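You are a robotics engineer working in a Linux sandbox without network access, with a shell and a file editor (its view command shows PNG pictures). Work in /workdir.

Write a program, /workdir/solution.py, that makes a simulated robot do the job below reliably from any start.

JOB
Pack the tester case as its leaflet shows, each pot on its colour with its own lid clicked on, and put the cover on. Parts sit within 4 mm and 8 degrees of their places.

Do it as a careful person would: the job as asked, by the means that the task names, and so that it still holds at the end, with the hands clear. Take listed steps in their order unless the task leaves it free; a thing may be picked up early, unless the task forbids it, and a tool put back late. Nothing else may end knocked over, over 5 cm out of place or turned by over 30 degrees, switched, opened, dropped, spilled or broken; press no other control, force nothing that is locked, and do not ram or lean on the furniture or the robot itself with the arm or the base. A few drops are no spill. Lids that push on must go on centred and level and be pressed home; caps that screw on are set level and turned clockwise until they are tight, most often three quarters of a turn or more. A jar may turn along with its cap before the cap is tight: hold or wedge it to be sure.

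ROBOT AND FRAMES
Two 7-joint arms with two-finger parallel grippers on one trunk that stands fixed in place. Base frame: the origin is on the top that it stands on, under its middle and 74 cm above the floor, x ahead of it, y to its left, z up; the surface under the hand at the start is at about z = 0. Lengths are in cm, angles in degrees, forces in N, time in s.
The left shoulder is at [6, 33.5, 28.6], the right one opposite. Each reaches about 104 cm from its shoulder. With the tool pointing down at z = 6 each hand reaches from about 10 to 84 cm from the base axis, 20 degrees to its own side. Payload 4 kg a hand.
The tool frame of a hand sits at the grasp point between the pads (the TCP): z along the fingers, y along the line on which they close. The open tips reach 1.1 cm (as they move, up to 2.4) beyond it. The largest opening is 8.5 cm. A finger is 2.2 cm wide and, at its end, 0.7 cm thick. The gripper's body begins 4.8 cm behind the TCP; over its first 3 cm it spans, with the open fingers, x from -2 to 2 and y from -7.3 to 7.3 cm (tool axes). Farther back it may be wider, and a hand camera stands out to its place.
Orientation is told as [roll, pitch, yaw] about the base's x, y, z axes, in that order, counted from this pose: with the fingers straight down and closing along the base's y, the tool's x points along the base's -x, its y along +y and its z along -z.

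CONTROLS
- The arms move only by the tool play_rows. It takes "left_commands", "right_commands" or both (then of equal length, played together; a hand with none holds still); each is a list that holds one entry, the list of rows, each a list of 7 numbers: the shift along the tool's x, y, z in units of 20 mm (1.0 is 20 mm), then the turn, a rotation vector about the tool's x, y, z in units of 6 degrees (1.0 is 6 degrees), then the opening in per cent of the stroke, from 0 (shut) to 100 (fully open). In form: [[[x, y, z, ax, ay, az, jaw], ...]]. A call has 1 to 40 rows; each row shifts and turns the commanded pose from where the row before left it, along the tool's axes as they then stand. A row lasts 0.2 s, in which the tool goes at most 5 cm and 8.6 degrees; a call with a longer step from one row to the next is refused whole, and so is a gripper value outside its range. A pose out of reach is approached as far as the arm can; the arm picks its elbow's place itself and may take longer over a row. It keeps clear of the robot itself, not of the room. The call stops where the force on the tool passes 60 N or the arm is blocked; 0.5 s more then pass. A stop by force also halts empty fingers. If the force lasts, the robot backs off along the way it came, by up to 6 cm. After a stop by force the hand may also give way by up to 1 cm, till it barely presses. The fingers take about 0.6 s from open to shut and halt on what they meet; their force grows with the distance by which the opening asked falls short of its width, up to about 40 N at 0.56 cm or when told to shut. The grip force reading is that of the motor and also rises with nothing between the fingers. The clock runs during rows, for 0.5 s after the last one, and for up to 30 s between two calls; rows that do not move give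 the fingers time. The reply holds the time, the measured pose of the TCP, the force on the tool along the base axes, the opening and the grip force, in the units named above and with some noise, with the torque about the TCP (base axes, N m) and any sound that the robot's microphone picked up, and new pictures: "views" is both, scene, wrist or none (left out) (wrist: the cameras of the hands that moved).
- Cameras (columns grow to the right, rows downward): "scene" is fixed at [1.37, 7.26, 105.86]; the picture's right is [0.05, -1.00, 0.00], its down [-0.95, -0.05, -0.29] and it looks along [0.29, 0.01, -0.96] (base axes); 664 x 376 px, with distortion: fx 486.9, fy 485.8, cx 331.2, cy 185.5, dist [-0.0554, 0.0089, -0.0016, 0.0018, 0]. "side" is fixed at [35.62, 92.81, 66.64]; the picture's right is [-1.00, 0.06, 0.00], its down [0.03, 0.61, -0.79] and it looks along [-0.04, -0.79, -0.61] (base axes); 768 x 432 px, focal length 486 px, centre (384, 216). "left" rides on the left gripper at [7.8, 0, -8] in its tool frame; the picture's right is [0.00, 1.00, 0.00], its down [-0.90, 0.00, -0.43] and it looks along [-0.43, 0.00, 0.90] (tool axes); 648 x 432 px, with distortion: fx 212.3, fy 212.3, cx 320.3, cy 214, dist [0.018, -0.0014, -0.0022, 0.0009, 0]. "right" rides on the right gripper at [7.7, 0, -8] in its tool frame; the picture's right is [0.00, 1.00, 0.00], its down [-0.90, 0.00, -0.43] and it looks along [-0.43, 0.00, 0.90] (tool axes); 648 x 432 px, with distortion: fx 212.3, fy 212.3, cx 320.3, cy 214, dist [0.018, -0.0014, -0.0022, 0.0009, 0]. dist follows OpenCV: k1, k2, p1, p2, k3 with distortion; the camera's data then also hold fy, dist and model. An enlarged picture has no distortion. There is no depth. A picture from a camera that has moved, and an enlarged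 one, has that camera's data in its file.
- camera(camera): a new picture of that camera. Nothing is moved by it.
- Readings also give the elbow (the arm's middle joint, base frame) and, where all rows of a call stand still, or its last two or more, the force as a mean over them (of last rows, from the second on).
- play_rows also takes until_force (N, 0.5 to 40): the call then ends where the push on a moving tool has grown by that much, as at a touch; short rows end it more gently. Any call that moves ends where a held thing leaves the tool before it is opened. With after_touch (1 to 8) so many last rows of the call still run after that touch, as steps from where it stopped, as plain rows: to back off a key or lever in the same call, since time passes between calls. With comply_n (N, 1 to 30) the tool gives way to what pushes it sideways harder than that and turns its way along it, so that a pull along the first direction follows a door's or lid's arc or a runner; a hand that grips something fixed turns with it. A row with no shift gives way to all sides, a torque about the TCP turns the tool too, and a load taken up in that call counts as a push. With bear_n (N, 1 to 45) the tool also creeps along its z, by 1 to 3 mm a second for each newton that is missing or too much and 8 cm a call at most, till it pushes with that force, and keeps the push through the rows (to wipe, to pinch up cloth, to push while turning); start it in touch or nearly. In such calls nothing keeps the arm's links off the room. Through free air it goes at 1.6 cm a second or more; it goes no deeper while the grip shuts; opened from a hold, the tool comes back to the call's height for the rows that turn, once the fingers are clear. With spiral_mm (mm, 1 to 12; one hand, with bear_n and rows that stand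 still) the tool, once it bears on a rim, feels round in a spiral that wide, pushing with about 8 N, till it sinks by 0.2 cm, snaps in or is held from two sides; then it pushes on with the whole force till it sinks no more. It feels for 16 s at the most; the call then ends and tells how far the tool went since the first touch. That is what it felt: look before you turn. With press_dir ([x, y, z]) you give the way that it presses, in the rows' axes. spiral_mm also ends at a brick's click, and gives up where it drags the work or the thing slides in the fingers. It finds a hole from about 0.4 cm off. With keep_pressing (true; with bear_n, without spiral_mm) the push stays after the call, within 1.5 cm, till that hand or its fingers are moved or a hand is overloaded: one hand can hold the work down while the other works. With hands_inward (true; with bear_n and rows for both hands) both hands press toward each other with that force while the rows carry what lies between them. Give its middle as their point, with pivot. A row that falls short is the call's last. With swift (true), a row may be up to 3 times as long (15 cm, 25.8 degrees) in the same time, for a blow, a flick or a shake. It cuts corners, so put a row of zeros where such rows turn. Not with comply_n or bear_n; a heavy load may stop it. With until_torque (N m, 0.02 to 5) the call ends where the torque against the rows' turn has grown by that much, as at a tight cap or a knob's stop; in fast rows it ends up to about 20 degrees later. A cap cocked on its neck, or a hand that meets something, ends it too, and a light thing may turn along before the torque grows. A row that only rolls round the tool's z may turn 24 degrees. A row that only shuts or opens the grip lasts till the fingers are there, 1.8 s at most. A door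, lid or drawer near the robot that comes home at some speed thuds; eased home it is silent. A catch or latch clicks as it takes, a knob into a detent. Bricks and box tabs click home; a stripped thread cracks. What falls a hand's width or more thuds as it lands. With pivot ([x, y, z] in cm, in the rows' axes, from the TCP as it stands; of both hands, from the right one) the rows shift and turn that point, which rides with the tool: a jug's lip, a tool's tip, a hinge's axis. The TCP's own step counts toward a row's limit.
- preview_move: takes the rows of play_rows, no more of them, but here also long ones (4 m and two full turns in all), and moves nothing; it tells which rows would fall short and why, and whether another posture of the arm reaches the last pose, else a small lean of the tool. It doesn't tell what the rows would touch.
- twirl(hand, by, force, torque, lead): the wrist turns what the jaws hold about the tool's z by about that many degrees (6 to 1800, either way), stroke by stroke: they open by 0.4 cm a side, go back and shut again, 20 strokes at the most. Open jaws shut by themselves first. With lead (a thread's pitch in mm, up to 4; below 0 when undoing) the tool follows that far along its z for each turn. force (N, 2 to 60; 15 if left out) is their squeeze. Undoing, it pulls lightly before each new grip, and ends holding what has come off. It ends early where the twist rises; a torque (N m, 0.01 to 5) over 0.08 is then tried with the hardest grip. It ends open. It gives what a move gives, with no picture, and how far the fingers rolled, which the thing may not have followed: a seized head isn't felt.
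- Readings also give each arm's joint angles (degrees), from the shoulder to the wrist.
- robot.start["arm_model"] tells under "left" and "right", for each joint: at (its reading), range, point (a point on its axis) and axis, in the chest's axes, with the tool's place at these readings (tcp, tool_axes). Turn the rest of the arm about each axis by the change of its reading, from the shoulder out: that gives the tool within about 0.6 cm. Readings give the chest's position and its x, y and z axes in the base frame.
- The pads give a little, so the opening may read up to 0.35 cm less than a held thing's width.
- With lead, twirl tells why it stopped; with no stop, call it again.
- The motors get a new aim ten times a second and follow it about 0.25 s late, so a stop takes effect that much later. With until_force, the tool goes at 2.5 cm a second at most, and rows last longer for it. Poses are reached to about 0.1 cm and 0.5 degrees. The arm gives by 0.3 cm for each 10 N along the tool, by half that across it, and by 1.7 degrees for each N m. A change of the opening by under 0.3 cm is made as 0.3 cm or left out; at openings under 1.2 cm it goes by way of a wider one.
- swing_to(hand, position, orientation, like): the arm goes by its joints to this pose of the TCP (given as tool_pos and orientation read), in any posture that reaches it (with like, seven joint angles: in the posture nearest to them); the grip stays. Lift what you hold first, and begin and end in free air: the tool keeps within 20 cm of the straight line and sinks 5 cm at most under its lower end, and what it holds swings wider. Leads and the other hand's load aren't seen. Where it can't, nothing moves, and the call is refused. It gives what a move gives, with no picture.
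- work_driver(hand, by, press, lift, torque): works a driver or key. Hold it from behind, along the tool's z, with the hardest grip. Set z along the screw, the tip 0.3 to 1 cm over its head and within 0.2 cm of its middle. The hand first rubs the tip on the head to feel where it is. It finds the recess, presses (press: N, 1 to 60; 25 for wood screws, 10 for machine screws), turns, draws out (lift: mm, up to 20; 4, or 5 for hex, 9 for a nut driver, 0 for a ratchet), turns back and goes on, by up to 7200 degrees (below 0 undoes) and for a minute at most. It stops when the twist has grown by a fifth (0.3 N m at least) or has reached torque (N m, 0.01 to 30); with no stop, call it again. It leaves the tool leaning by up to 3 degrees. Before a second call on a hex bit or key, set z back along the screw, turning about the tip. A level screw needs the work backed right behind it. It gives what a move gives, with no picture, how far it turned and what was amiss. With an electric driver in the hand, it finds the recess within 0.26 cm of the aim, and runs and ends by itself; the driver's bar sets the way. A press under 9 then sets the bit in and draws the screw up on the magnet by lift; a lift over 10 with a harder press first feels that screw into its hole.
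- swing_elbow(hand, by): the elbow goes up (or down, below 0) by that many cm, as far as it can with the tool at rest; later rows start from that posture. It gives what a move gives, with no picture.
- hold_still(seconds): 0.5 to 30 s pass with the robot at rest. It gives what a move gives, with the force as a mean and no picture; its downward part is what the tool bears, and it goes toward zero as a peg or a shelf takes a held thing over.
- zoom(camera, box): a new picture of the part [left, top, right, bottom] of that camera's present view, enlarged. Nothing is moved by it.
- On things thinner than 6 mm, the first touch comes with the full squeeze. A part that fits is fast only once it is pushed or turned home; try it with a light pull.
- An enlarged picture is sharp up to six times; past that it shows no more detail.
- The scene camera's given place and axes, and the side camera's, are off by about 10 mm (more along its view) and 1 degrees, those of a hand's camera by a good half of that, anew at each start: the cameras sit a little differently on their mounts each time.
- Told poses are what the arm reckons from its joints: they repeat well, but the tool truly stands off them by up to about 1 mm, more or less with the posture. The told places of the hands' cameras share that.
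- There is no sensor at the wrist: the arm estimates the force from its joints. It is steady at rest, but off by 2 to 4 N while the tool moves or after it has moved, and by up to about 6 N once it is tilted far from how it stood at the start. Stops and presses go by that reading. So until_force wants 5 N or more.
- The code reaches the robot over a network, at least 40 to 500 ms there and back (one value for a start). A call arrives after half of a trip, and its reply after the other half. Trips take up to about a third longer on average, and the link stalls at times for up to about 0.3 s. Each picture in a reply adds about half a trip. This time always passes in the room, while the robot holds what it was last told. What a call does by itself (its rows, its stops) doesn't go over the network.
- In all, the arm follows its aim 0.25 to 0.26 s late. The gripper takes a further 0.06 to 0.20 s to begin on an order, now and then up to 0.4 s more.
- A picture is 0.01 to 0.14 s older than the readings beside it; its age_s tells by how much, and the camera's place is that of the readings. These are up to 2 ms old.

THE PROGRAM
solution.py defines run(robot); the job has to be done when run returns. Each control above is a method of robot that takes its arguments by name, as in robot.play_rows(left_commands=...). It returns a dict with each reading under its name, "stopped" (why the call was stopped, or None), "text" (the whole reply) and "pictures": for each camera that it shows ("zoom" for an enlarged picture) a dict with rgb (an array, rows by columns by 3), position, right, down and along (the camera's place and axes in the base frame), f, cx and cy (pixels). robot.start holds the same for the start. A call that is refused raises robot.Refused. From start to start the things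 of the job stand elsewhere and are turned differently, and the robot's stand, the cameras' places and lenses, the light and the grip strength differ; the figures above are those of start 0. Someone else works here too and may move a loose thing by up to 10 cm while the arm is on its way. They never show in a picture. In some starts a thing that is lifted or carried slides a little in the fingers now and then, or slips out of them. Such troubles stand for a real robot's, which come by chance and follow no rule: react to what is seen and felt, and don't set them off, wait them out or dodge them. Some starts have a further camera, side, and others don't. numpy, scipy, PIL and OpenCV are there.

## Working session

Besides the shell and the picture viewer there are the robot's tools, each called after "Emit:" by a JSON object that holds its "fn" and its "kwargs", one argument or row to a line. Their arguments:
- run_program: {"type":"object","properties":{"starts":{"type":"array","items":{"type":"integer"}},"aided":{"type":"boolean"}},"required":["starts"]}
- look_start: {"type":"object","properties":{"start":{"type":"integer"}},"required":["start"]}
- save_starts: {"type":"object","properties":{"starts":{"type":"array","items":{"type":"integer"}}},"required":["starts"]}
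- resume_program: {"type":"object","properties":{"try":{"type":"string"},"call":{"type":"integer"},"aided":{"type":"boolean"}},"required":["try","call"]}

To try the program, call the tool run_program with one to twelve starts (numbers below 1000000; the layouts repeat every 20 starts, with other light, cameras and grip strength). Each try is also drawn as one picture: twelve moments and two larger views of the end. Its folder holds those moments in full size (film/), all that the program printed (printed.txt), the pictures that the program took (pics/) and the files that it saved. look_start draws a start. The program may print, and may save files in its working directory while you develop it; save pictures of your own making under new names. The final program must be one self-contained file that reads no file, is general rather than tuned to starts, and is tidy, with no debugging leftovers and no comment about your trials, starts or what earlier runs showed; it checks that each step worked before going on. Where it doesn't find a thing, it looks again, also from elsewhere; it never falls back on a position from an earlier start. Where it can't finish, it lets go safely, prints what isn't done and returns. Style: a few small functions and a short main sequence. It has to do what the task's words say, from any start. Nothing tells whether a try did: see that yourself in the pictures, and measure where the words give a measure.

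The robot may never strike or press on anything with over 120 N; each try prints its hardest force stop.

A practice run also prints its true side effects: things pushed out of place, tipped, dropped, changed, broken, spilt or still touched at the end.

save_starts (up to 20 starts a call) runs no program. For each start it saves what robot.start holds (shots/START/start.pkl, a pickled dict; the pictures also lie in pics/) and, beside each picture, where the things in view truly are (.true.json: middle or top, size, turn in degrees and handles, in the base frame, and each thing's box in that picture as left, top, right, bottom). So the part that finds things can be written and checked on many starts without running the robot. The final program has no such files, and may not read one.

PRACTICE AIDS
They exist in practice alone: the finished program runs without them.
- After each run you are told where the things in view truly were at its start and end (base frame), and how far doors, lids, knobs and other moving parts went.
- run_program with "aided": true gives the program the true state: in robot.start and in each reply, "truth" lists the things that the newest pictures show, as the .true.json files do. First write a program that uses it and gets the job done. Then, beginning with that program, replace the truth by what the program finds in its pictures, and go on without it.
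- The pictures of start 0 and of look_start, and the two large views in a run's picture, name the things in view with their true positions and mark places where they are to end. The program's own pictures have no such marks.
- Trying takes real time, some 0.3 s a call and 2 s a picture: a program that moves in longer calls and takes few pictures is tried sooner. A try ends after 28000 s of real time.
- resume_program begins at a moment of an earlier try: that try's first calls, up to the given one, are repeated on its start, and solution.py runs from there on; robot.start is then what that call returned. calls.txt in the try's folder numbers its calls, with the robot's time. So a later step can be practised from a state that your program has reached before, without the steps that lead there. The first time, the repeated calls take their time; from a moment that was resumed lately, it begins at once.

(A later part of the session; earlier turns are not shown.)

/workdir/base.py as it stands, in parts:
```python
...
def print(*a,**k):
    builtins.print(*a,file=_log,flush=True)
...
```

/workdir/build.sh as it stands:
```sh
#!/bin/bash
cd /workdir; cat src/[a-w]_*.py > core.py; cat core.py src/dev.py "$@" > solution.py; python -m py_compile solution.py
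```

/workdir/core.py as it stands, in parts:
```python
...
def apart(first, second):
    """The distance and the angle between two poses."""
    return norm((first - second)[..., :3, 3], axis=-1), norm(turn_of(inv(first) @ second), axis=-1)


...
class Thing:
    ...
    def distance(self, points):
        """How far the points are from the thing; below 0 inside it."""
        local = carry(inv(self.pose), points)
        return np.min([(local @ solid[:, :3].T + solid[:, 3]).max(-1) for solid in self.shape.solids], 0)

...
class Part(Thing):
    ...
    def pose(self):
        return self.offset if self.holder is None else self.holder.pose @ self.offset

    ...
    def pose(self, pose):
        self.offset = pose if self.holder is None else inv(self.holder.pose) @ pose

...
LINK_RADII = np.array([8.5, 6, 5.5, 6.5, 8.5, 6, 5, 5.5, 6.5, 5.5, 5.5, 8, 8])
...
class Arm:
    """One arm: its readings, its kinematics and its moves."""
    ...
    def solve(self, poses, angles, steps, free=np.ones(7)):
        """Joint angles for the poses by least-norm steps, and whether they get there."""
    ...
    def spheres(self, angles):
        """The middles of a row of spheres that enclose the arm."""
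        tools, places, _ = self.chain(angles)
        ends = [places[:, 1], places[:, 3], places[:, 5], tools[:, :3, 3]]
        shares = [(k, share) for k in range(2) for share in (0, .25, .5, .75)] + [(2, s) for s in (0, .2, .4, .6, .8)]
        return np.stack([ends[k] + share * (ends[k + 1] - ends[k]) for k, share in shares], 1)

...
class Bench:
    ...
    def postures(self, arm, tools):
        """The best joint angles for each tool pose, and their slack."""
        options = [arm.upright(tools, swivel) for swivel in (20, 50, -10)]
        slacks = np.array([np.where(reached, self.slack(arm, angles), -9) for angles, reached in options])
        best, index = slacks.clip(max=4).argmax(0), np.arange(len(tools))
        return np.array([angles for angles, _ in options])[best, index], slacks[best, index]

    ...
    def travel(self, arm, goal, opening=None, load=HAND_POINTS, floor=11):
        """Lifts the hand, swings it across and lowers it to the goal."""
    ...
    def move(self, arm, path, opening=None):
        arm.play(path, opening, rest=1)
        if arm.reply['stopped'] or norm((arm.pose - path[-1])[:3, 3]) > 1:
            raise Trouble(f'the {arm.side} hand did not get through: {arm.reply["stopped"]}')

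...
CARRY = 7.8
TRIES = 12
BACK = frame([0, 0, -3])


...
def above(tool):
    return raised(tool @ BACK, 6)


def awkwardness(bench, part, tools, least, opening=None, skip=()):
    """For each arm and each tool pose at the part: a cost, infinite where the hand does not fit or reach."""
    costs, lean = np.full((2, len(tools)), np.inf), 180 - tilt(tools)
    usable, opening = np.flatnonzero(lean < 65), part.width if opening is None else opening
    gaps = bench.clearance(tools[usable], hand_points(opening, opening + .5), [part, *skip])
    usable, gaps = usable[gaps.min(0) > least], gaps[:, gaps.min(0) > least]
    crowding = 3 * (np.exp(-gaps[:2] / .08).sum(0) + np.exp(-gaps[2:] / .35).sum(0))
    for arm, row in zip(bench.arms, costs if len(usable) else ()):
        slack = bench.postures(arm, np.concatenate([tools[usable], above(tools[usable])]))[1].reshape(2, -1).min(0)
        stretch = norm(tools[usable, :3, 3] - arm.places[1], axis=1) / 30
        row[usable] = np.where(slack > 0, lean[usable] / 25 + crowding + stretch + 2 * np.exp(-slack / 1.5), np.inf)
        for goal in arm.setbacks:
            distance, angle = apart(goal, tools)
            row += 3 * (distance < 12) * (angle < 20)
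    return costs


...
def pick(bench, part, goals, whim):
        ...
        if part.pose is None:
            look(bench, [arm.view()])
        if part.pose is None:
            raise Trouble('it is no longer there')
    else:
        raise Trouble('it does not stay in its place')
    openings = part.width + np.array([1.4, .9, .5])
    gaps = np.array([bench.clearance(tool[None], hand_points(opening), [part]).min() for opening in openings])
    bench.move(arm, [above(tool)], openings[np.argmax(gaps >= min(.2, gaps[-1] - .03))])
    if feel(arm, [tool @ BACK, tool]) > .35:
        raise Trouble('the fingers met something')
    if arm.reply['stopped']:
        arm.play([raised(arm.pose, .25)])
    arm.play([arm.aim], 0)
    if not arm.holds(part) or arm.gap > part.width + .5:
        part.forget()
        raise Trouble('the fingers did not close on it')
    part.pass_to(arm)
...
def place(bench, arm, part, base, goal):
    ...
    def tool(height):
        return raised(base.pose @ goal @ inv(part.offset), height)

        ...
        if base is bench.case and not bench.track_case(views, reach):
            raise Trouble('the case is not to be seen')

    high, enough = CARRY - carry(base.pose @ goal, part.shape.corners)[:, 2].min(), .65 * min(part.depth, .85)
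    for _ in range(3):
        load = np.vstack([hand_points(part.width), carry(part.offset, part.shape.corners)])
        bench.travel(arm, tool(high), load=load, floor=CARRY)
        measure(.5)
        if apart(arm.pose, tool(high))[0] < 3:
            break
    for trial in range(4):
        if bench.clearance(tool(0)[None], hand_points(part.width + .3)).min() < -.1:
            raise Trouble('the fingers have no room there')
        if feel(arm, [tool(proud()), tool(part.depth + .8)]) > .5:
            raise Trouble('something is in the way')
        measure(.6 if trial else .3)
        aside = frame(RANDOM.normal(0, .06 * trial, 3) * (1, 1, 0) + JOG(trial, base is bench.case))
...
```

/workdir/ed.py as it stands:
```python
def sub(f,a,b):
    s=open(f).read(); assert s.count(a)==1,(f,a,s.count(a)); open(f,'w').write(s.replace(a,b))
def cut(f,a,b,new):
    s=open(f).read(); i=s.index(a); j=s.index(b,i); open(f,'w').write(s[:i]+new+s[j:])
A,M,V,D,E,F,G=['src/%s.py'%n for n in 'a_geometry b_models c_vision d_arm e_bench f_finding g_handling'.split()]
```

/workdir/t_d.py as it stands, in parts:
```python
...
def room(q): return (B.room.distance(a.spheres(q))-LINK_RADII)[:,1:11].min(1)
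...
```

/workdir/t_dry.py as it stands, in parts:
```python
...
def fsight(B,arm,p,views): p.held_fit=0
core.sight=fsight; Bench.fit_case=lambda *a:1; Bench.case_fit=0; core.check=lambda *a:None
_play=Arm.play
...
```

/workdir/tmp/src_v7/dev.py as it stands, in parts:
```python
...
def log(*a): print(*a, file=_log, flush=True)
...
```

```bash
cd /workdir && export OMP_NUM_THREADS=1 OPENBLAS_NUM_THREADS=1; sed -i '/^# vertical strokes/,$d' t_d.py; cat >> t_d.py <<'E'
print(T[-1], room(np.array([[-15.1, 19.5, -27.5, 130.9, 8.2, 47.8, -104.0]])), a.limits.T, B.board.pose[:3,3])
E
python t_d.py; sed -n 60,80p t_dry.py
```

```text
[[  34.46   28.27  -10.    128.87   26.57   57.45 -148.76]] [3.28]
[8.07 7.82 7.57 7.34 7.11 6.89 6.68 6.48 6.29 6.11 5.65 5.01 4.4  3.81 3.24 2.68 2.13 1.59]
(array([[ 23.36,  17.2 ,  20.  , 132.14,  -8.34,  47.95, -82.34]]), array([2.47]))
[ -4.76  17.82 -14.48 131.17   3.12  47.39 -97.52] [-0.98] [[-175. -126. -175.    2. -175. -117. -175.]
 [ 175.  126.  175.  145.  175.  117.  175.]] [37.02 15.43  0.  ]
  for i in map(int,sys.argv[2:]):
    B,F=scene(i,sh); LOG.clear(); t0=time.time(); CUR[0]=B.parts[0]
    left,right=B.arms
    try:
        B.aim(left,(30,12,0),44)
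        for arm in (right,left):
            circle_case(B,arm)
            for target in stations(B):
                if (target[1]>-3)==(arm is left) and not survey(B,target): LOG.append('NOSURVEY')
        for p in B.parts:
            if p.name=='cover': survey(B,B.case.pose[:3,3]+(0,0,FOAM_TOP),distance=25)
            q=p.pose[:3,3].copy()
            if not pack(B,B.parts[:B.parts.index(p)+1]): LOG.append(f'NOTDONE {p.name} {q}'); p.pose=B.case.pose@p.seat; p.pass_to(B.case)
        B.use(None)
    except Trouble as e: LOG.append('TROUBLE '+str(e))
    print(i,'%.0fs'%(time.time()-t0),'swings',F.swings,*LOG,flush=True)
```

```bash
cd /workdir && python - <<'E'
from ed import *
sub(G,'''        slack = bench.postures(arm, np.concatenate([tools[usable], above(tools[usable])]))[1].reshape(2, -1).min(0)
''','''        angles, slack = bench.postures(arm, above(tools[usable]))
        angles, reached = arm.solve(tools[usable], angles, 4)
        slack = np.minimum(slack, bench.slack(arm, angles)) - 99 * ~reached
''')
sub(G,'''    bench.move(arm, [above(tool)], openings[np.argmax(gaps >= min(.2, gaps[-1] - .03))])
''','''    if angle > SMALL_TURN:
        bench.travel(arm, above(tool))
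    bench.move(arm, [above(tool)], openings[np.argmax(gaps >= min(.2, gaps[-1] - .03))])
''')
sub(G,"        if apart(arm.pose, tool(high))[0] < 3:","        if np.less(apart(arm.pose, tool(high)), (3, SMALL_TURN)).all():")
sub(G,"TRIES = 12\n","TRIES = 12\nSMALL_TURN = 10  # in larger turns along a straight line the elbow may stray\n")
E
cat >> src/dev.py <<'E'
_read = Arm.read
def _reading(arm, reply):
    _read(arm, reply)
    if BENCH:
        b = BENCH[0]; o = b.arms[arm is b.arms[0]]; s = arm.spheres(arm.angles[None])
        room = (np.minimum(b.room.distance(s), b.stand.distance(s)) - LINK_RADII)[0, 1:11].min()
        spacing = (norm(s[0][:, None] - o.spheres(o.angles[None])[0], axis=-1) - LINK_RADII - LINK_RADII[:, None]).min()
        if room < 1.5 or spacing < 2: log('   NEAR', arm.side, round(room, 1), round(spacing, 1), arm.angles)
Arm.read = _reading
E
./build.sh; export OMP_NUM_THREADS=1 OPENBLAS_NUM_THREADS=1; sed -i 's/core.sight=fsight; Bench.fit_case=lambda \*a:1;/core.sight=fsight; Bench.fit_case=lambda *a:1; core.view_case=lambda *a:[];/' t_dry.py; (timeout 560 python t_dry.py 0 0 1 2 3 4 5 6 7 8 9 > tmp/dry1.out 2>&1 &); timeout 560 python t_dry.py 0 10 11 12 13 14 15 16 17 18 19 > tmp/dry2.out 2>&1; sleep 5; cat tmp/dry1.out tmp/dry2.out | cut -c1-250
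```

```text
0 30s swings 60 yellow p:l3/0s yellow p:l4/0s red lid:l3/0s
1 29s swings 58 red pot:l3/0s red pot:l3/0s
2 30s swings 58
3 29s swings 56
4 33s swings 69 red pot:l4/0s red pot:l3/0s purple p:l3/0s ASIDE(purple pot,True) purple p:l3/0s purple p:r3/0s
5 31s swings 64 red pot:r3/0s green po:l3/0s ASIDE(swatch book,True)
6 29s swings 60 red pot:r3/0s orange p:l3/0s
7 29s swings 60 yellow p:l4/0s
8 37s swings 63 purple p:l3/0s ASIDE(swatch book,False) ASIDE(cover,True) cover:l4/0s
10 29s swings 57 yellow p:l3/0s
11 30s swings 64 red pot:r3/0s red pot:r4/0s orange p:l3/0s cover:l4/0s
12 30s swings 62 yellow p:l3/0s yellow p:l3/0s ASIDE(brush,True)
13 29s swings 56
14 29s swings 58 red pot:l3/0s purple p:l3/0s
15 29s swings 60 orange p:l3/0s
16 30s swings 60 red pot:l3/0s red pot:r3/0s yellow p:l3/0s yellow p:l3/0s
17 30s swings 60 yellow p:r3/0s green po:l3/0s
18 35s swings 69 red pot:r4/0s orange p:r5/3s orange p:r5/2s green po:l3/0s cover:l4/0s
19 31s swings 60 red pot:r4/1s yellow p:r4/0s
```

```bash
cd /workdir && tail -2 tmp/dry1.out; cp -r src tmp/src_v8; ./build.sh
```

```text
8 37s swings 63 purple p:l3/0s ASIDE(swatch book,False) ASIDE(cover,True) cover:l4/0s
9 29s swings 64 orange p:l3/0s purple p:l3/0s
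```

Emit:
{"fn": "run_program", "kwargs": {
  "starts": [100,101,104,105,106,108,109,112,113,118,119,126]
}}

```text
start 100: the program ran to its end; ended at 976 s after 441 calls; force stops 0; side effects: none; picture: runs/031_start100/film.png
truly, at the start (base frame, cm): red tester middle [32.7, -11.7, 2.9], turned -72.0 degrees; orange tester middle [10.4, 15.1, 2.0], turned -40.0 degrees; yellow tester middle [13.6, -23.1, 2.0], turned -15.0 degrees; green tester middle [9.1, 2.3, 2.0], turned 30.0 degrees; blue tester middle [35.6, -1.6, 2.9], turned 72.0 degrees; purple tester middle [14.5, -13.7, 2.0], turned -28.0 degrees; mini roller middle [51.5, 10.0, 3.4], turned 137.0 degrees; mini brush middle [45.7, 26.8, 1.5], turned -88.0 degrees; mini roller middle [45.0, 1.9, 3.4], turned -4.0 degrees; mini brush middle [50.7, 26.8, 1.5], turned -93.0 degrees; swatch book middle [45.0, 46.1, 1.6], turned -36.0 degrees; case cover middle [27.5, 45.0, 5.0], turned 92.0 degrees; red lid middle [33.3, -22.0, 1.5], turned -25.0 degrees; orange lid middle [42.5, -25.4, 1.5], turned -161.0 degrees; yellow lid middle [43.1, -4.3, 1.5], turned -92.0 degrees; green lid middle [44.5, -10.6, 1.5], turned 51.0 degrees
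truly, at the end (base frame, cm): red tester middle [38.7, 23.8, 3.9], turned 150.0 degrees; orange tester middle [38.6, 18.4, 3.9], turned -88.0 degrees; yellow tester middle [38.4, 13.1, 3.9], turned -172.0 degrees; green tester middle [33.3, 24.0, 3.9], turned -120.0 degrees; blue tester middle [33.1, 18.5, 3.9], turned -13.0 degrees; purple tester middle [33.0, 13.2, 3.9], turned -59.0 degrees; mini roller middle [32.9, 7.4, 4.4], turned 111.0 degrees; mini brush middle [24.1, 21.4, 3.9], turned -90.0 degrees; mini roller middle [38.3, 7.2, 4.4], turned -13.0 degrees; mini brush middle [23.7, 10.6, 3.9], turned -92.0 degrees; swatch book middle [28.1, 15.9, 4.0], turned -92.0 degrees; case cover middle [31.7, 15.8, 6.0], turned -92.0 degrees; red lid middle [38.7, 23.8, 5.7], turned -64.0 degrees; orange lid middle [38.6, 18.4, 5.7], turned -84.0 degrees; yellow lid middle [38.4, 13.1, 5.7], turned 129.0 degrees; green lid middle [33.3, 24.0, 5.7], turned -136.0 degrees
yellow pot: the fingers did not close on it
The case is packed and covered.

start 101: the program ran to its end; ended at 940 s after 413 calls; force stops 0; side effects: none; picture: runs/031_start101/film.png
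truly, at the start (base frame, cm): red tester middle [25.3, -26.1, 2.9], turned 49.0 degrees; orange tester middle [9.9, -7.7, 2.0], turned -68.0 degrees; yellow tester middle [31.4, -24.1, 2.9], turned -21.0 degrees; green tester middle [21.9, -3.4, 2.9], turned 174.0 degrees; blue tester middle [36.4, -4.7, 2.9], turned 161.0 degrees; purple tester middle [12.7, 17.2, 2.0], turned 154.0 degrees; mini roller middle [48.2, 13.3, 3.4], turned -90.0 degrees; mini brush middle [45.7, 26.8, 1.5], turned -88.0 degrees; mini roller middle [48.2, 6.3, 3.4], turned -90.0 degrees; mini brush middle [50.7, 26.8, 1.5], turned -93.0 degrees; swatch book middle [50.6, 42.4, 1.6], turned 85.0 degrees; case cover middle [27.9, 50.0, 5.0], turned 47.0 degrees; red lid middle [38.3, -22.0, 1.5], turned -123.0 degrees; orange lid middle [36.0, -15.8, 1.5], turned 91.0 degrees; yellow lid middle [50.1, 0.8, 1.5], turned 26.0 degrees; green lid middle [43.3, -28.3, 1.2], turned 16.0 degrees
truly, at the end (base frame, cm): red tester middle [38.5, 23.0, 3.9], turned -101.0 degrees; orange tester middle [38.2, 17.5, 3.9], turned -90.0 degrees; yellow tester middle [38.0, 12.2, 3.9], turned -83.0 degrees; green tester middle [33.0, 23.2, 3.9], turned -89.0 degrees; blue tester middle [32.8, 17.8, 3.9], turned -81.0 degrees; purple tester middle [32.6, 12.4, 3.9], turned -35.0 degrees; mini roller middle [37.7, 6.4, 4.4], turned -96.0 degrees; mini brush middle [23.3, 9.8, 3.9], turned -93.0 degrees; mini roller middle [32.3, 6.6, 4.4], turned -122.0 degrees; mini brush middle [23.8, 20.8, 3.9], turned -92.0 degrees; swatch book middle [27.6, 15.2, 4.0], turned -92.0 degrees; case cover middle [31.3, 14.9, 6.0], turned -92.0 degrees; red lid middle [38.5, 23.0, 5.7], turned -49.0 degrees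; orange lid middle [38.2, 17.5, 5.7], turned 126.0 degrees; yellow lid middle [38.0, 12.2, 5.7], turned -102.0 degrees; green lid middle [33.0, 23.2, 5.7], turned -92.0 degrees
The case is packed and covered.

start 104: the program ran to its end; ended at 1164 s after 478 calls; force stops 0; side effects: none; picture: runs/031_start104/film.png
truly, at the start (base frame, cm): red tester middle [25.2, -23.9, 2.9], turned 75.0 degrees; orange tester middle [14.2, 16.5, 2.0], turned 171.0 degrees; yellow tester middle [28.0, -10.3, 2.9], turned 120.0 degrees; green tester middle [15.7, -1.4, 2.0], turned 132.0 degrees; blue tester middle [32.7, -3.7, 2.9], turned -81.0 degrees; purple tester middle [17.0, -13.9, 1.8], turned -91.0 degrees; mini roller middle [37.2, 31.1, 3.4], turned 7.0 degrees; mini brush middle [45.7, 26.8, 1.5], turned -88.0 degrees; mini roller middle [47.8, 18.5, 3.4], turned -19.0 degrees; mini brush middle [50.3, 29.4, 1.5], turned 78.0 degrees; swatch book middle [47.2, 50.6, 1.6], turned 81.0 degrees; case cover middle [26.8, 52.5, 4.8], turned -6.0 degrees; red lid middle [46.8, -13.0, 1.5], turned -114.0 degrees; orange lid middle [49.6, -21.6, 1.5], turned -33.0 degrees; yellow lid middle [47.6, 4.0, 1.5], turned -41.0 degrees; green lid middle [42.3, -20.1, 1.5], turned -134.0 degrees
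truly, at the end (base frame, cm): red tester middle [38.5, 23.2, 3.9], turned -63.0 degrees; orange tester middle [38.2, 17.9, 3.9], turned 109.0 degrees; yellow tester middle [37.9, 12.5, 3.9], turned 115.0 degrees; green tester middle [33.0, 23.6, 3.9], turned -65.0 degrees; blue tester middle [32.7, 18.1, 3.9], turned 48.0 degrees; purple tester middle [32.5, 12.8, 3.9], turned -172.0 degrees; mini roller middle [37.6, 6.8, 4.4], turned -154.0 degrees; mini brush middle [23.1, 10.4, 3.9], turned -93.0 degrees; mini roller middle [32.2, 7.0, 4.4], turned -39.0 degrees; mini brush middle [23.9, 21.3, 3.9], turned -94.0 degrees; swatch book middle [27.7, 15.7, 4.0], turned -93.0 degrees; case cover middle [31.2, 15.5, 6.0], turned -93.0 degrees; red lid middle [38.5, 23.2, 5.7], turned 22.0 degrees; orange lid middle [38.2, 17.9, 5.7], turned 25.0 degrees; yellow lid middle [37.9, 12.5, 5.7], turned 178.0 degrees; green lid middle [33.0, 23.6, 5.7], turned 28.0 degrees
yellow pot: the left hand did not get through: stopped in row 3 (left hand): the held thing left the tool; the commanded pose is now the measured one
purple pot: the left hand has no free way
The case is packed and covered.

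start 105: the program ran to its end; ended at 1150 s after 491 calls; force stops 0; side effects: none; picture: runs/031_start105/film.png
truly, at the start (base frame, cm): red tester middle [31.4, -17.2, 2.9], turned 32.0 degrees; orange tester middle [15.4, 10.8, 2.0], turned 0.0 degrees; yellow tester middle [31.3, -24.6, 2.9], turned 77.0 degrees; green tester middle [14.4, -14.5, 2.0], turned -27.0 degrees; blue tester middle [31.8, -4.1, 2.9], turned 94.0 degrees; purple tester middle [14.9, 3.1, 2.0], turned -129.0 degrees; mini roller middle [46.4, 16.8, 3.4], turned -136.0 degrees; mini brush middle [45.7, 26.8, 1.5], turned -88.0 degrees; mini roller middle [45.2, 2.8, 3.4], turned -90.0 degrees; mini brush middle [52.2, 4.0, 1.5], turned 83.0 degrees; swatch book middle [47.2, 54.0, 1.6], turned 86.0 degrees; case cover middle [28.2, 48.4, 5.0], turned -19.0 degrees; red lid middle [39.5, -28.1, 1.2], turned 163.0 degrees; orange lid middle [46.8, -25.2, 1.5], turned 15.0 degrees; yellow lid middle [50.9, -5.2, 1.5], turned 60.0 degrees; green lid middle [38.4, -21.0, 1.5], turned 143.0 degrees
truly, at the end (base frame, cm): red tester middle [39.4, 22.8, 3.9], turned -87.0 degrees; orange tester middle [39.1, 17.4, 3.9], turned -106.0 degrees; yellow tester middle [38.6, 12.1, 3.9], turned -175.0 degrees; green tester middle [34.0, 23.3, 3.9], turned -148.0 degrees; blue tester middle [33.6, 17.8, 3.9], turned 105.0 degrees; purple tester middle [33.1, 12.5, 3.9], turned 41.0 degrees; mini roller middle [38.2, 6.3, 4.4], turned -143.0 degrees; mini brush middle [23.9, 10.3, 3.9], turned -94.0 degrees; mini roller middle [32.8, 6.7, 4.4], turned -127.0 degrees; mini brush middle [24.9, 21.2, 3.9], turned -95.0 degrees; swatch book middle [28.4, 15.5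, 4.0], turned -95.0 degrees; case cover middle [32.0, 15.1, 6.0], turned -94.0 degrees; red lid middle [39.4, 22.8, 5.7], turned -49.0 degrees; orange lid middle [39.1, 17.4, 5.7], turned 73.0 degrees; yellow lid middle [38.6, 12.1, 5.7], turned 16.0 degrees; green lid middle [34.0, 23.3, 5.7], turned -44.0 degrees
orange pot: the left hand did not get through: stopped in row 3 (left hand): the held thing left the tool; the commanded pose is now the measured one
yellow pot: the fingers did not close on it
The case is packed and covered.

start 106: the program ran to its end; ended at 1484 s after 663 calls; force stops 0; side effects: none; picture: runs/031_start106/film.png
truly, at the start (base frame, cm): red tester middle [24.9, -31.3, 1.8], turned 3.0 degrees; orange tester middle [13.2, -11.3, 2.0], turned 143.0 degrees; yellow tester middle [27.2, -18.5, 2.9], turned -130.0 degrees; green tester middle [19.1, -3.1, 2.5], turned 96.0 degrees; blue tester middle [33.9, -2.8, 2.9], turned 157.0 degrees; purple tester middle [19.1, -18.7, 2.4], turned -172.0 degrees; mini roller middle [45.7, 10.1, 3.4], turned -100.0 degrees; mini brush middle [47.0, 32.0, 1.5], turned -94.0 degrees; mini roller middle [51.4, 5.7, 3.4], turned -125.0 degrees; mini brush middle [50.7, 26.8, 1.5], turned -93.0 degrees; swatch book middle [48.1, 51.4, 1.6], turned 118.0 degrees; case cover middle [31.7, 44.3, 5.0], turned -90.0 degrees; red lid middle [33.1, -25.9, 1.5], turned -54.0 degrees; orange lid middle [49.2, -9.6, 1.5], turned 7.0 degrees; yellow lid middle [48.7, -3.7, 1.5], turned -90.0 degrees; green lid middle [36.6, -10.0, 1.5], turned -145.0 degrees
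truly, at the end (base frame, cm): red tester middle [39.1, 23.3, 3.9], turned -23.0 degrees; orange tester middle [38.7, 17.9, 3.9], turned 117.0 degrees; yellow tester middle [38.3, 12.5, 3.9], turned 107.0 degrees; green tester middle [33.6, 23.7, 3.9], turned 83.0 degrees; blue tester middle [33.2, 18.2, 3.9], turned -36.0 degrees; purple tester middle [32.9, 12.8, 3.9], turned 8.0 degrees; mini roller middle [37.9, 6.8, 4.4], turned -29.0 degrees; mini brush middle [23.7, 10.5, 3.9], turned -94.0 degrees; mini roller middle [32.5, 7.1, 4.4], turned -150.0 degrees; mini brush middle [24.4, 21.6, 3.9], turned -93.0 degrees; swatch book middle [28.0, 15.9, 4.0], turned -94.0 degrees; case cover middle [31.7, 44.3, 5.0], turned -90.0 degrees; red lid middle [39.1, 23.3, 5.7], turned -4.0 degrees; orange lid middle [38.7, 17.9, 5.7], turned 28.0 degrees; yellow lid middle [38.3, 12.5, 5.7], turned 133.0 degrees; green lid middle [33.6, 23.7, 5.7], turned 26.0 degrees
red pot: stopped (right hand): the held thing left the tool; the commanded pose is now the measured one
purple lid: the fingers did not close on it
Not done: purple lid, cover

start 108: the program ran to its end; ended at 1055 s after 463 calls; force stops 0; side effects: none; picture: runs/031_start108/film.png
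truly, at the start (base frame, cm): red tester middle [32.7, -16.7, 2.9], turned -72.0 degrees; orange tester middle [16.2, 12.0, 2.0], turned 156.0 degrees; yellow tester middle [27.1, -13.8, 2.9], turned -6.0 degrees; green tester middle [9.0, -4.7, 2.0], turned 45.0 degrees; blue tester middle [34.4, -9.2, 2.9], turned 148.0 degrees; purple tester middle [13.7, -20.5, 2.0], turned -22.0 degrees; mini roller middle [49.9, 9.0, 3.4], turned -157.0 degrees; mini brush middle [45.7, 21.8, 1.5], turned -88.0 degrees; mini roller middle [50.5, 15.6, 3.4], turned 41.0 degrees; mini brush middle [50.8, 25.7, 1.5], turned 88.0 degrees; swatch book middle [45.1, 42.1, 1.6], turned 84.0 degrees; case cover middle [31.7, 39.3, 5.0], turned -90.0 degrees; red lid middle [50.7, -30.7, 1.5], turned 44.0 degrees; orange lid middle [33.8, -33.6, 1.1], turned 52.0 degrees; yellow lid middle [46.4, -4.6, 1.5], turned -1.0 degrees; green lid middle [42.5, -20.2, 1.5], turned -145.0 degrees
truly, at the end (base frame, cm): red tester middle [38.8, 18.1, 3.9], turned 163.0 degrees; orange tester middle [38.7, 12.6, 3.9], turned 121.0 degrees; yellow tester middle [38.7, 7.3, 3.9], turned -107.0 degrees; green tester middle [33.3, 18.1, 3.9], turned -60.0 degrees; blue tester middle [33.3, 12.6, 3.9], turned 146.0 degrees; purple tester middle [33.3, 7.4, 3.9], turned 146.0 degrees; mini roller middle [33.2, 1.6, 4.4], turned 176.0 degrees; mini brush middle [24.1, 15.6, 3.9], turned -91.0 degrees; mini roller middle [38.6, 1.6, 4.4], turned 23.0 degrees; mini brush middle [24.2, 4.6, 3.9], turned -90.0 degrees; swatch book middle [28.3, 10.0, 4.0], turned -90.0 degrees; case cover middle [31.9, 10.0, 6.0], turned 90.0 degrees; red lid middle [38.8, 18.1, 5.7], turned 102.0 degrees; orange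 lid middle [38.7, 12.6, 5.7], turned 33.0 degrees; yellow lid middle [38.7, 7.3, 5.7], turned -104.0 degrees; green lid middle [33.3, 18.1, 5.7], turned 33.0 degrees
The case is packed and covered.

start 109: the program ran to its end; ended at 995 s after 412 calls; force stops 0; side effects: none; picture: runs/031_start109/film.png
truly, at the start (base frame, cm): red tester middle [32.6, -18.2, 2.9], turned 48.0 degrees; orange tester middle [19.0, -9.0, 2.4], turned -68.0 degrees; yellow tester middle [30.8, -25.0, 2.9], turned -58.0 degrees; green tester middle [16.2, 8.4, 2.0], turned 51.0 degrees; blue tester middle [48.8, 18.4, 2.9], turned -21.0 degrees; purple tester middle [23.7, -15.6, 2.9], turned -153.0 degrees; mini roller middle [51.3, 36.8, 3.4], turned 144.0 degrees; mini brush middle [33.7, -3.0, 1.5], turned 79.0 degrees; mini roller middle [48.2, 6.3, 3.4], turned -90.0 degrees; mini brush middle [50.7, 26.8, 1.5], turned -93.0 degrees; swatch book middle [50.2, 51.4, 1.6], turned -79.0 degrees; case cover middle [30.6, 45.5, 5.0], turned 103.0 degrees; red lid middle [39.6, -17.3, 1.5], turned 134.0 degrees; orange lid middle [51.0, -25.9, 1.5], turned -56.0 degrees; yellow lid middle [49.9, -5.1, 1.5], turned 70.0 degrees; green lid middle [42.5, -9.6, 1.5], turned -81.0 degrees
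truly, at the end (base frame, cm): red tester middle [38.3, 23.6, 3.9], turned -81.0 degrees; orange tester middle [38.3, 18.2, 3.9], turned -37.0 degrees; yellow tester middle [38.3, 12.8, 3.9], turned 99.0 degrees; green tester middle [32.8, 23.6, 3.9], turned 116.0 degrees; blue tester middle [32.8, 18.2, 3.9], turned -20.0 degrees; purple tester middle [32.8, 12.8, 3.9], turned 109.0 degrees; mini roller middle [32.9, 7.1, 4.4], turned 58.0 degrees; mini brush middle [23.9, 20.9, 3.9], turned -90.0 degrees; mini roller middle [38.3, 7.1, 4.4], turned -10.0 degrees; mini brush middle [23.6, 9.9, 3.9], turned -90.0 degrees; swatch book middle [27.8, 15.5, 4.0], turned -90.0 degrees; case cover middle [31.5, 15.4, 6.0], turned 90.0 degrees; red lid middle [38.3, 23.6, 5.7], turned 130.0 degrees; orange lid middle [38.3, 18.2, 5.7], turned 28.0 degrees; yellow lid middle [38.3, 12.8, 5.7], turned -75.0 degrees; green lid middle [32.8, 23.6, 5.7], turned 106.0 degrees
The case is packed and covered.

start 112: the program ran to its end; ended at 1068 s after 459 calls; force stops 0; side effects: none; picture: runs/031_start112/film.png
truly, at the start (base frame, cm): red tester middle [27.2, -11.5, 2.9], turned 62.0 degrees; orange tester middle [23.0, -5.2, 2.9], turned -164.0 degrees; yellow tester middle [27.8, -22.5, 2.9], turned 101.0 degrees; green tester middle [7.1, -14.7, 2.0], turned 15.0 degrees; blue tester middle [32.7, -3.7, 2.9], turned -81.0 degrees; purple tester middle [15.8, -8.8, 2.0], turned -155.0 degrees; mini roller middle [49.7, 3.0, 3.4], turned 137.0 degrees; mini brush middle [38.5, 30.0, 1.5], turned -178.0 degrees; mini roller middle [47.9, 35.8, 3.4], turned 91.0 degrees; mini brush middle [48.2, 19.9, 1.5], turned -3.0 degrees;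 swatch book middle [48.2, 45.3, 1.6], turned -93.0 degrees; case cover middle [28.9, 45.5, 5.0], turned -16.0 degrees; red lid middle [38.3, -26.7, 1.5], turned -107.0 degrees; orange lid middle [45.6, -26.8, 1.5], turned -139.0 degrees; yellow lid middle [46.5, -2.7, 1.5], turned 94.0 degrees; green lid middle [43.0, -10.6, 1.5], turned -36.0 degrees
truly, at the end (base frame, cm): red tester middle [38.1, 23.1, 3.9], turned -96.0 degrees; orange tester middle [37.9, 17.7, 3.9], turned -118.0 degrees; yellow tester middle [37.8, 12.3, 3.9], turned -2.0 degrees; green tester middle [32.7, 23.2, 3.9], turned -10.0 degrees; blue tester middle [32.5, 17.8, 3.9], turned -58.0 degrees; purple tester middle [32.4, 12.5, 3.9], turned 122.0 degrees; mini roller middle [37.6, 6.6, 4.4], turned 116.0 degrees; mini brush middle [23.1, 9.9, 3.9], turned -92.0 degrees; mini roller middle [32.2, 6.7, 4.4], turned 100.0 degrees; mini brush middle [23.6, 20.8, 3.9], turned -92.0 degrees; swatch book middle [27.4, 15.2, 4.0], turned -91.0 degrees; case cover middle [31.1, 15.0, 6.0], turned -92.0 degrees; red lid middle [38.1, 23.1, 5.7], turned -106.0 degrees; orange lid middle [37.9, 17.7, 5.7], turned -88.0 degrees; yellow lid middle [37.8, 12.3, 5.7], turned 2.0 degrees; green lid middle [32.7, 23.2, 5.7], turned 135.0 degrees
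red pot: the fingers did not close on it
The case is packed and covered.

start 113: the program ran to its end; ended at 1010 s after 429 calls; force stops 0; side effects: none; picture: runs/031_start113/film.png
truly, at the start (base frame, cm): red tester middle [18.9, -25.5, 2.4], turned -36.0 degrees; orange tester middle [16.6, 7.1, 2.0], turned 129.0 degrees; yellow tester middle [29.5, -26.3, 2.9], turned -135.0 degrees; green tester middle [7.7, 6.0, 2.0], turned -166.0 degrees; blue tester middle [35.7, -1.5, 2.9], turned -114.0 degrees; purple tester middle [21.9, -19.7, 2.9], turned 0.0 degrees; mini roller middle [46.8, 16.0, 3.4], turned -157.0 degrees; mini brush middle [45.7, 26.8, 1.5], turned -88.0 degrees; mini roller middle [47.0, 8.5, 3.4], turned -162.0 degrees; mini brush middle [50.1, 25.6, 1.5], turned 87.0 degrees; swatch book middle [48.2, 45.3, 1.6], turned -93.0 degrees; case cover middle [31.7, 44.3, 5.0], turned -90.0 degrees; red lid middle [45.9, -27.9, 1.2], turned -74.0 degrees; orange lid middle [43.1, -13.7, 1.5], turned -108.0 degrees; yellow lid middle [48.7, -3.7, 1.5], turned -90.0 degrees; green lid middle [35.9, -11.0, 1.5], turned 62.0 degrees
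truly, at the end (base frame, cm): red tester middle [38.1, 23.2, 3.9], turned -149.0 degrees; orange tester middle [37.8, 17.8, 3.9], turned -145.0 degrees; yellow tester middle [37.6, 12.4, 3.9], turned 136.0 degrees; green tester middle [32.6, 23.4, 3.9], turned -22.0 degrees; blue tester middle [32.3, 18.0, 3.9], turned -47.0 degrees; purple tester middle [32.2, 12.7, 3.9], turned 175.0 degrees; mini roller middle [37.4, 6.7, 4.4], turned -179.0 degrees; mini brush middle [22.9, 10.1, 3.9], turned -90.0 degrees; mini roller middle [32.0, 6.9, 4.4], turned 167.0 degrees; mini brush middle [23.6, 21.0, 3.9], turned -93.0 degrees; swatch book middle [27.3, 15.4, 4.0], turned -92.0 degrees; case cover middle [30.9, 15.2, 6.0], turned -92.0 degrees; red lid middle [38.1, 23.2, 5.7], turned 67.0 degrees; orange lid middle [37.8, 17.8, 5.7], turned -56.0 degrees; yellow lid middle [37.6, 12.4, 5.7], turned -126.0 degrees; green lid middle [32.6, 23.4, 5.7], turned -91.0 degrees
red pot: the fingers did not close on it
The case is packed and covered.

start 118: the program ran to its end; ended at 1027 s after 438 calls; force stops 0; side effects: none; picture: runs/031_start118/film.png
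truly, at the start (base frame, cm): red tester middle [18.7, -41.6, 2.9], turned -116.0 degrees; orange tester middle [-2.7, -21.9, 2.0], turned 150.0 degrees; yellow tester middle [27.4, -28.4, 2.9], turned 78.0 degrees; green tester middle [-1.1, -11.1, 2.0], turned 25.0 degrees; blue tester middle [29.0, -20.2, 2.9], turned -160.0 degrees; purple tester middle [8.3, -9.9, 2.0], turned -76.0 degrees; mini roller middle [45.1, 0.7, 3.4], turned -125.0 degrees; mini brush middle [41.3, 15.6, 1.5], turned 94.0 degrees; mini roller middle [34.6, 16.7, 3.4], turned -64.0 degrees; mini brush middle [46.5, 16.4, 1.5], turned 96.0 degrees; swatch book middle [43.3, 38.0, 1.6], turned -78.0 degrees; case cover middle [26.9, 35.9, 5.0], turned -92.0 degrees; red lid middle [37.0, -31.4, 1.5], turned 119.0 degrees; orange lid middle [43.7, -34.7, 1.5], turned -90.0 degrees; yellow lid middle [42.8, -15.3, 1.5], turned 60.0 degrees; green lid middle [38.1, -42.0, 1.5], turned -137.0 degrees
truly, at the end (base frame, cm): red tester middle [33.6, 7.9, 3.9], turned 137.0 degrees; orange tester middle [33.2, 2.4, 3.9], turned -88.0 degrees; yellow tester middle [32.9, -2.9, 3.9], turned -15.0 degrees; green tester middle [28.1, 8.2, 3.9], turned -11.0 degrees; blue tester middle [27.7, 2.8, 3.9], turned -151.0 degrees; purple tester middle [27.4, -2.6, 3.9], turned 75.0 degrees; mini roller middle [27.1, -8.3, 4.4], turned -150.0 degrees; mini brush middle [19.0, 6.1, 3.9], turned -95.0 degrees; mini roller middle [32.5, -8.6, 4.4], turned -72.0 degrees; mini brush middle [18.1, -4.8, 3.9], turned -92.0 degrees; swatch book middle [22.6, 0.4, 4.0], turned -93.0 degrees; case cover middle [26.2, 0.2, 6.0], turned 87.0 degrees; red lid middle [33.6, 7.9, 5.7], turned 162.0 degrees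; orange lid middle [33.2, 2.5, 5.7], turned -106.0 degrees; yellow lid middle [32.9, -2.9, 5.7], turned -162.0 degrees; green lid middle [28.1, 8.2, 5.7], turned 38.0 degrees
yellow lid: the fingers did not close on it
The case is packed and covered.

start 119: the program ran to its end; ended at 1036 s after 445 calls; force stops 0; side effects: none; picture: runs/031_start119/film.png
truly, at the start (base frame, cm): red tester middle [6.6, -22.5, 2.0], turned 99.0 degrees; orange tester middle [26.0, -10.4, 2.9], turned 93.0 degrees; yellow tester middle [28.9, -31.8, 1.8], turned -7.0 degrees; green tester middle [14.5, -6.8, 2.0], turned -6.0 degrees; blue tester middle [35.7, -2.9, 2.9], turned -176.0 degrees; purple tester middle [19.0, -17.8, 2.4], turned -158.0 degrees; mini roller middle [50.4, 11.5, 3.4], turned -153.0 degrees; mini brush middle [45.7, 26.8, 1.5], turned -88.0 degrees; mini roller middle [49.4, 18.7, 3.4], turned -109.0 degrees; mini brush middle [50.7, 26.8, 1.5], turned -93.0 degrees; swatch book middle [48.2, 45.3, 1.6], turned -93.0 degrees; case cover middle [31.5, 49.0, 5.0], turned 171.0 degrees; red lid middle [43.5, -28.0, 1.2], turned 150.0 degrees; orange lid middle [39.9, -21.5, 1.5], turned 82.0 degrees; yellow lid middle [46.8, 4.7, 1.5], turned -30.0 degrees; green lid middle [51.3, -26.1, 1.5], turned -110.0 degrees
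truly, at the end (base frame, cm): red tester middle [39.5, 23.2, 3.9], turned -102.0 degrees; orange tester middle [39.3, 17.8, 3.9], turned 83.0 degrees; yellow tester middle [39.1, 12.4, 3.9], turned 136.0 degrees; green tester middle [34.0, 23.4, 3.9], turned 104.0 degrees; blue tester middle [33.8, 17.9, 3.9], turned -56.0 degrees; purple tester middle [33.7, 12.6, 3.9], turned 15.0 degrees; mini roller middle [38.9, 6.7, 4.4], turned -81.0 degrees; mini brush middle [24.8, 21.0, 3.9], turned -92.0 degrees; mini roller middle [33.5, 6.8, 4.4], turned -147.0 degrees; mini brush middle [24.3, 9.9, 3.9], turned -91.0 degrees; swatch book middle [28.8, 15.4, 4.0], turned -93.0 degrees; case cover middle [32.4, 15.1, 6.0], turned -92.0 degrees; red lid middle [39.5, 23.2, 5.7], turned -80.0 degrees; orange lid middle [39.3, 17.8, 5.7], turned 131.0 degrees; yellow lid middle [39.1, 12.4, 5.7], turned -167.0 degrees; green lid middle [34.0, 23.4, 5.7], turned 8.0 degrees
The case is packed and covered.

start 126: the program ran to its end; ended at 1171 s after 465 calls; force stops 0; side effects: none; picture: runs/031_start126/film.png
truly, at the start (base frame, cm): red tester middle [24.8, -31.3, 1.8], turned 3.0 degrees; orange tester middle [13.2, -11.3, 2.0], turned 143.0 degrees; yellow tester middle [27.2, -18.5, 2.9], turned -130.0 degrees; green tester middle [19.1, -3.1, 2.5], turned 96.0 degrees; blue tester middle [33.9, -2.8, 2.9], turned 157.0 degrees; purple tester middle [19.0, -18.7, 2.4], turned -172.0 degrees; mini roller middle [45.7, 10.1, 3.4], turned -100.0 degrees; mini brush middle [47.0, 32.0, 1.5], turned -94.0 degrees; mini roller middle [51.4, 5.7, 3.4], turned -125.0 degrees; mini brush middle [50.7, 26.8, 1.5], turned -93.0 degrees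; swatch book middle [48.1, 51.4, 1.6], turned 118.0 degrees; case cover middle [31.7, 44.3, 5.0], turned -90.0 degrees; red lid middle [33.1, -25.9, 1.5], turned -54.0 degrees; orange lid middle [49.2, -9.6, 1.5], turned 7.0 degrees; yellow lid middle [48.7, -3.7, 1.5], turned -90.0 degrees; green lid middle [36.6, -10.0, 1.5], turned -145.0 degrees
truly, at the end (base frame, cm): red tester middle [38.4, 23.9, 3.9], turned -171.0 degrees; orange tester middle [38.0, 18.5, 3.9], turned 106.0 degrees; yellow tester middle [37.7, 13.1, 3.9], turned 104.0 degrees; green tester middle [32.9, 24.1, 3.9], turned 91.0 degrees; blue tester middle [32.6, 18.7, 3.9], turned 157.0 degrees; purple tester middle [32.3, 13.4, 3.9], turned 40.0 degrees; mini roller middle [32.0, 7.6, 4.4], turned -136.0 degrees; mini brush middle [23.0, 11.1, 3.9], turned -91.0 degrees; mini roller middle [37.4, 7.4, 4.4], turned -71.0 degrees; mini brush middle [23.7, 22.0, 3.9], turned -93.0 degrees; swatch book middle [27.5, 16.3, 4.0], turned -93.0 degrees; case cover middle [31.1, 16.1, 6.0], turned -94.0 degrees; red lid middle [38.4, 23.9, 5.7], turned -1.0 degrees; orange lid middle [38.0, 18.5, 5.7], turned -13.0 degrees; yellow lid middle [37.7, 13.1, 5.7], turned -175.0 degrees; green lid middle [32.9, 24.1, 5.7], turned -46.0 degrees
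purple pot: the fingers did not close on it
The case is packed and covered.
```

```bash
cd /workdir && ls && wc -l src/* && ls runs | tail -20 && cat seg.sh && cat tmp/show.py
```

```text
0
__pycache__
base.py
build.sh
bundle.py
bundle2.py
col.py
core.py
ed.py
fake.py
fitcase.py
geo.py
kin.py
mkresume.py
mont.py
off.py
pics
prof.py
runs
seg.sh
shots
solution.py
src
start0
t_bias.py
t_cal.py
t_cand.py
t_case.py
t_casefit.py
t_cover.py
t_crop.py
t_d.py
t_drops.py
t_dry.py
t_edge.py
t_face.py
t_find.py
t_flip.py
t_flip2.py
t_held.py
t_look.py
t_paint.py
t_paper.py
t_plan.py
t_refind.py
t_replay.py
t_route.py
t_stuck.py
t_stuck2.py
t_survey.py
t_wb.py
tmp
truth.py
   89 src/a_geometry.py
  259 src/b_models.py
  185 src/c_vision.py
  140 src/d_arm.py
   86 src/dev.py
  219 src/e_bench.py
  232 src/f_finding.py
  376 src/g_handling.py
   46 src/x_collect.py
   34 src/x_drop.py
 1666 total
029_start70
029_start71
029_start72
029_start86
029_start94
029_start97
029_start99
030_start86
031_start100
031_start101
031_start104
031_start105
031_start106
031_start108
031_start109
031_start112
031_start113
031_start118
031_start119
031_start126
#!/bin/bash
# seg.sh run "part name" [pattern] : compact log of the attempts for a part
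awk -v p="PART $2 " '/^PART/{on=(index($0,p)==1)} on' runs/$1/log.txt | grep -E "${3:-^PART|DROPPED|TROUBLE|found|lost|check|proud|pressed|view}" | sed -E 's/ +/ /g; s/\[ /[/g; s/ hold .*//' | awk '/^ view/{printf "v%s ",$2; next} {print substr($0,1,140)}'
import sys,pickle,cv2,numpy as np
ims=[]
for a in sys.argv[2:]:
    r=pickle.load(open(f'runs/{sys.argv[1]}/view{int(a):03d}.pkl','rb'))
    im=cv2.imdecode(r['rgb'],1)[...,::-1].copy()
    cv2.putText(im,a,(5,20),0,.7,(255,255,255),2)
    ims.append(cv2.resize(im,(720,480)))
while len(ims)%2: ims.append(ims[0]*0)
cv2.imwrite('tmp/show.png',np.vstack([np.hstack(ims[i:i+2]) for i in range(0,len(ims),2)]))
```

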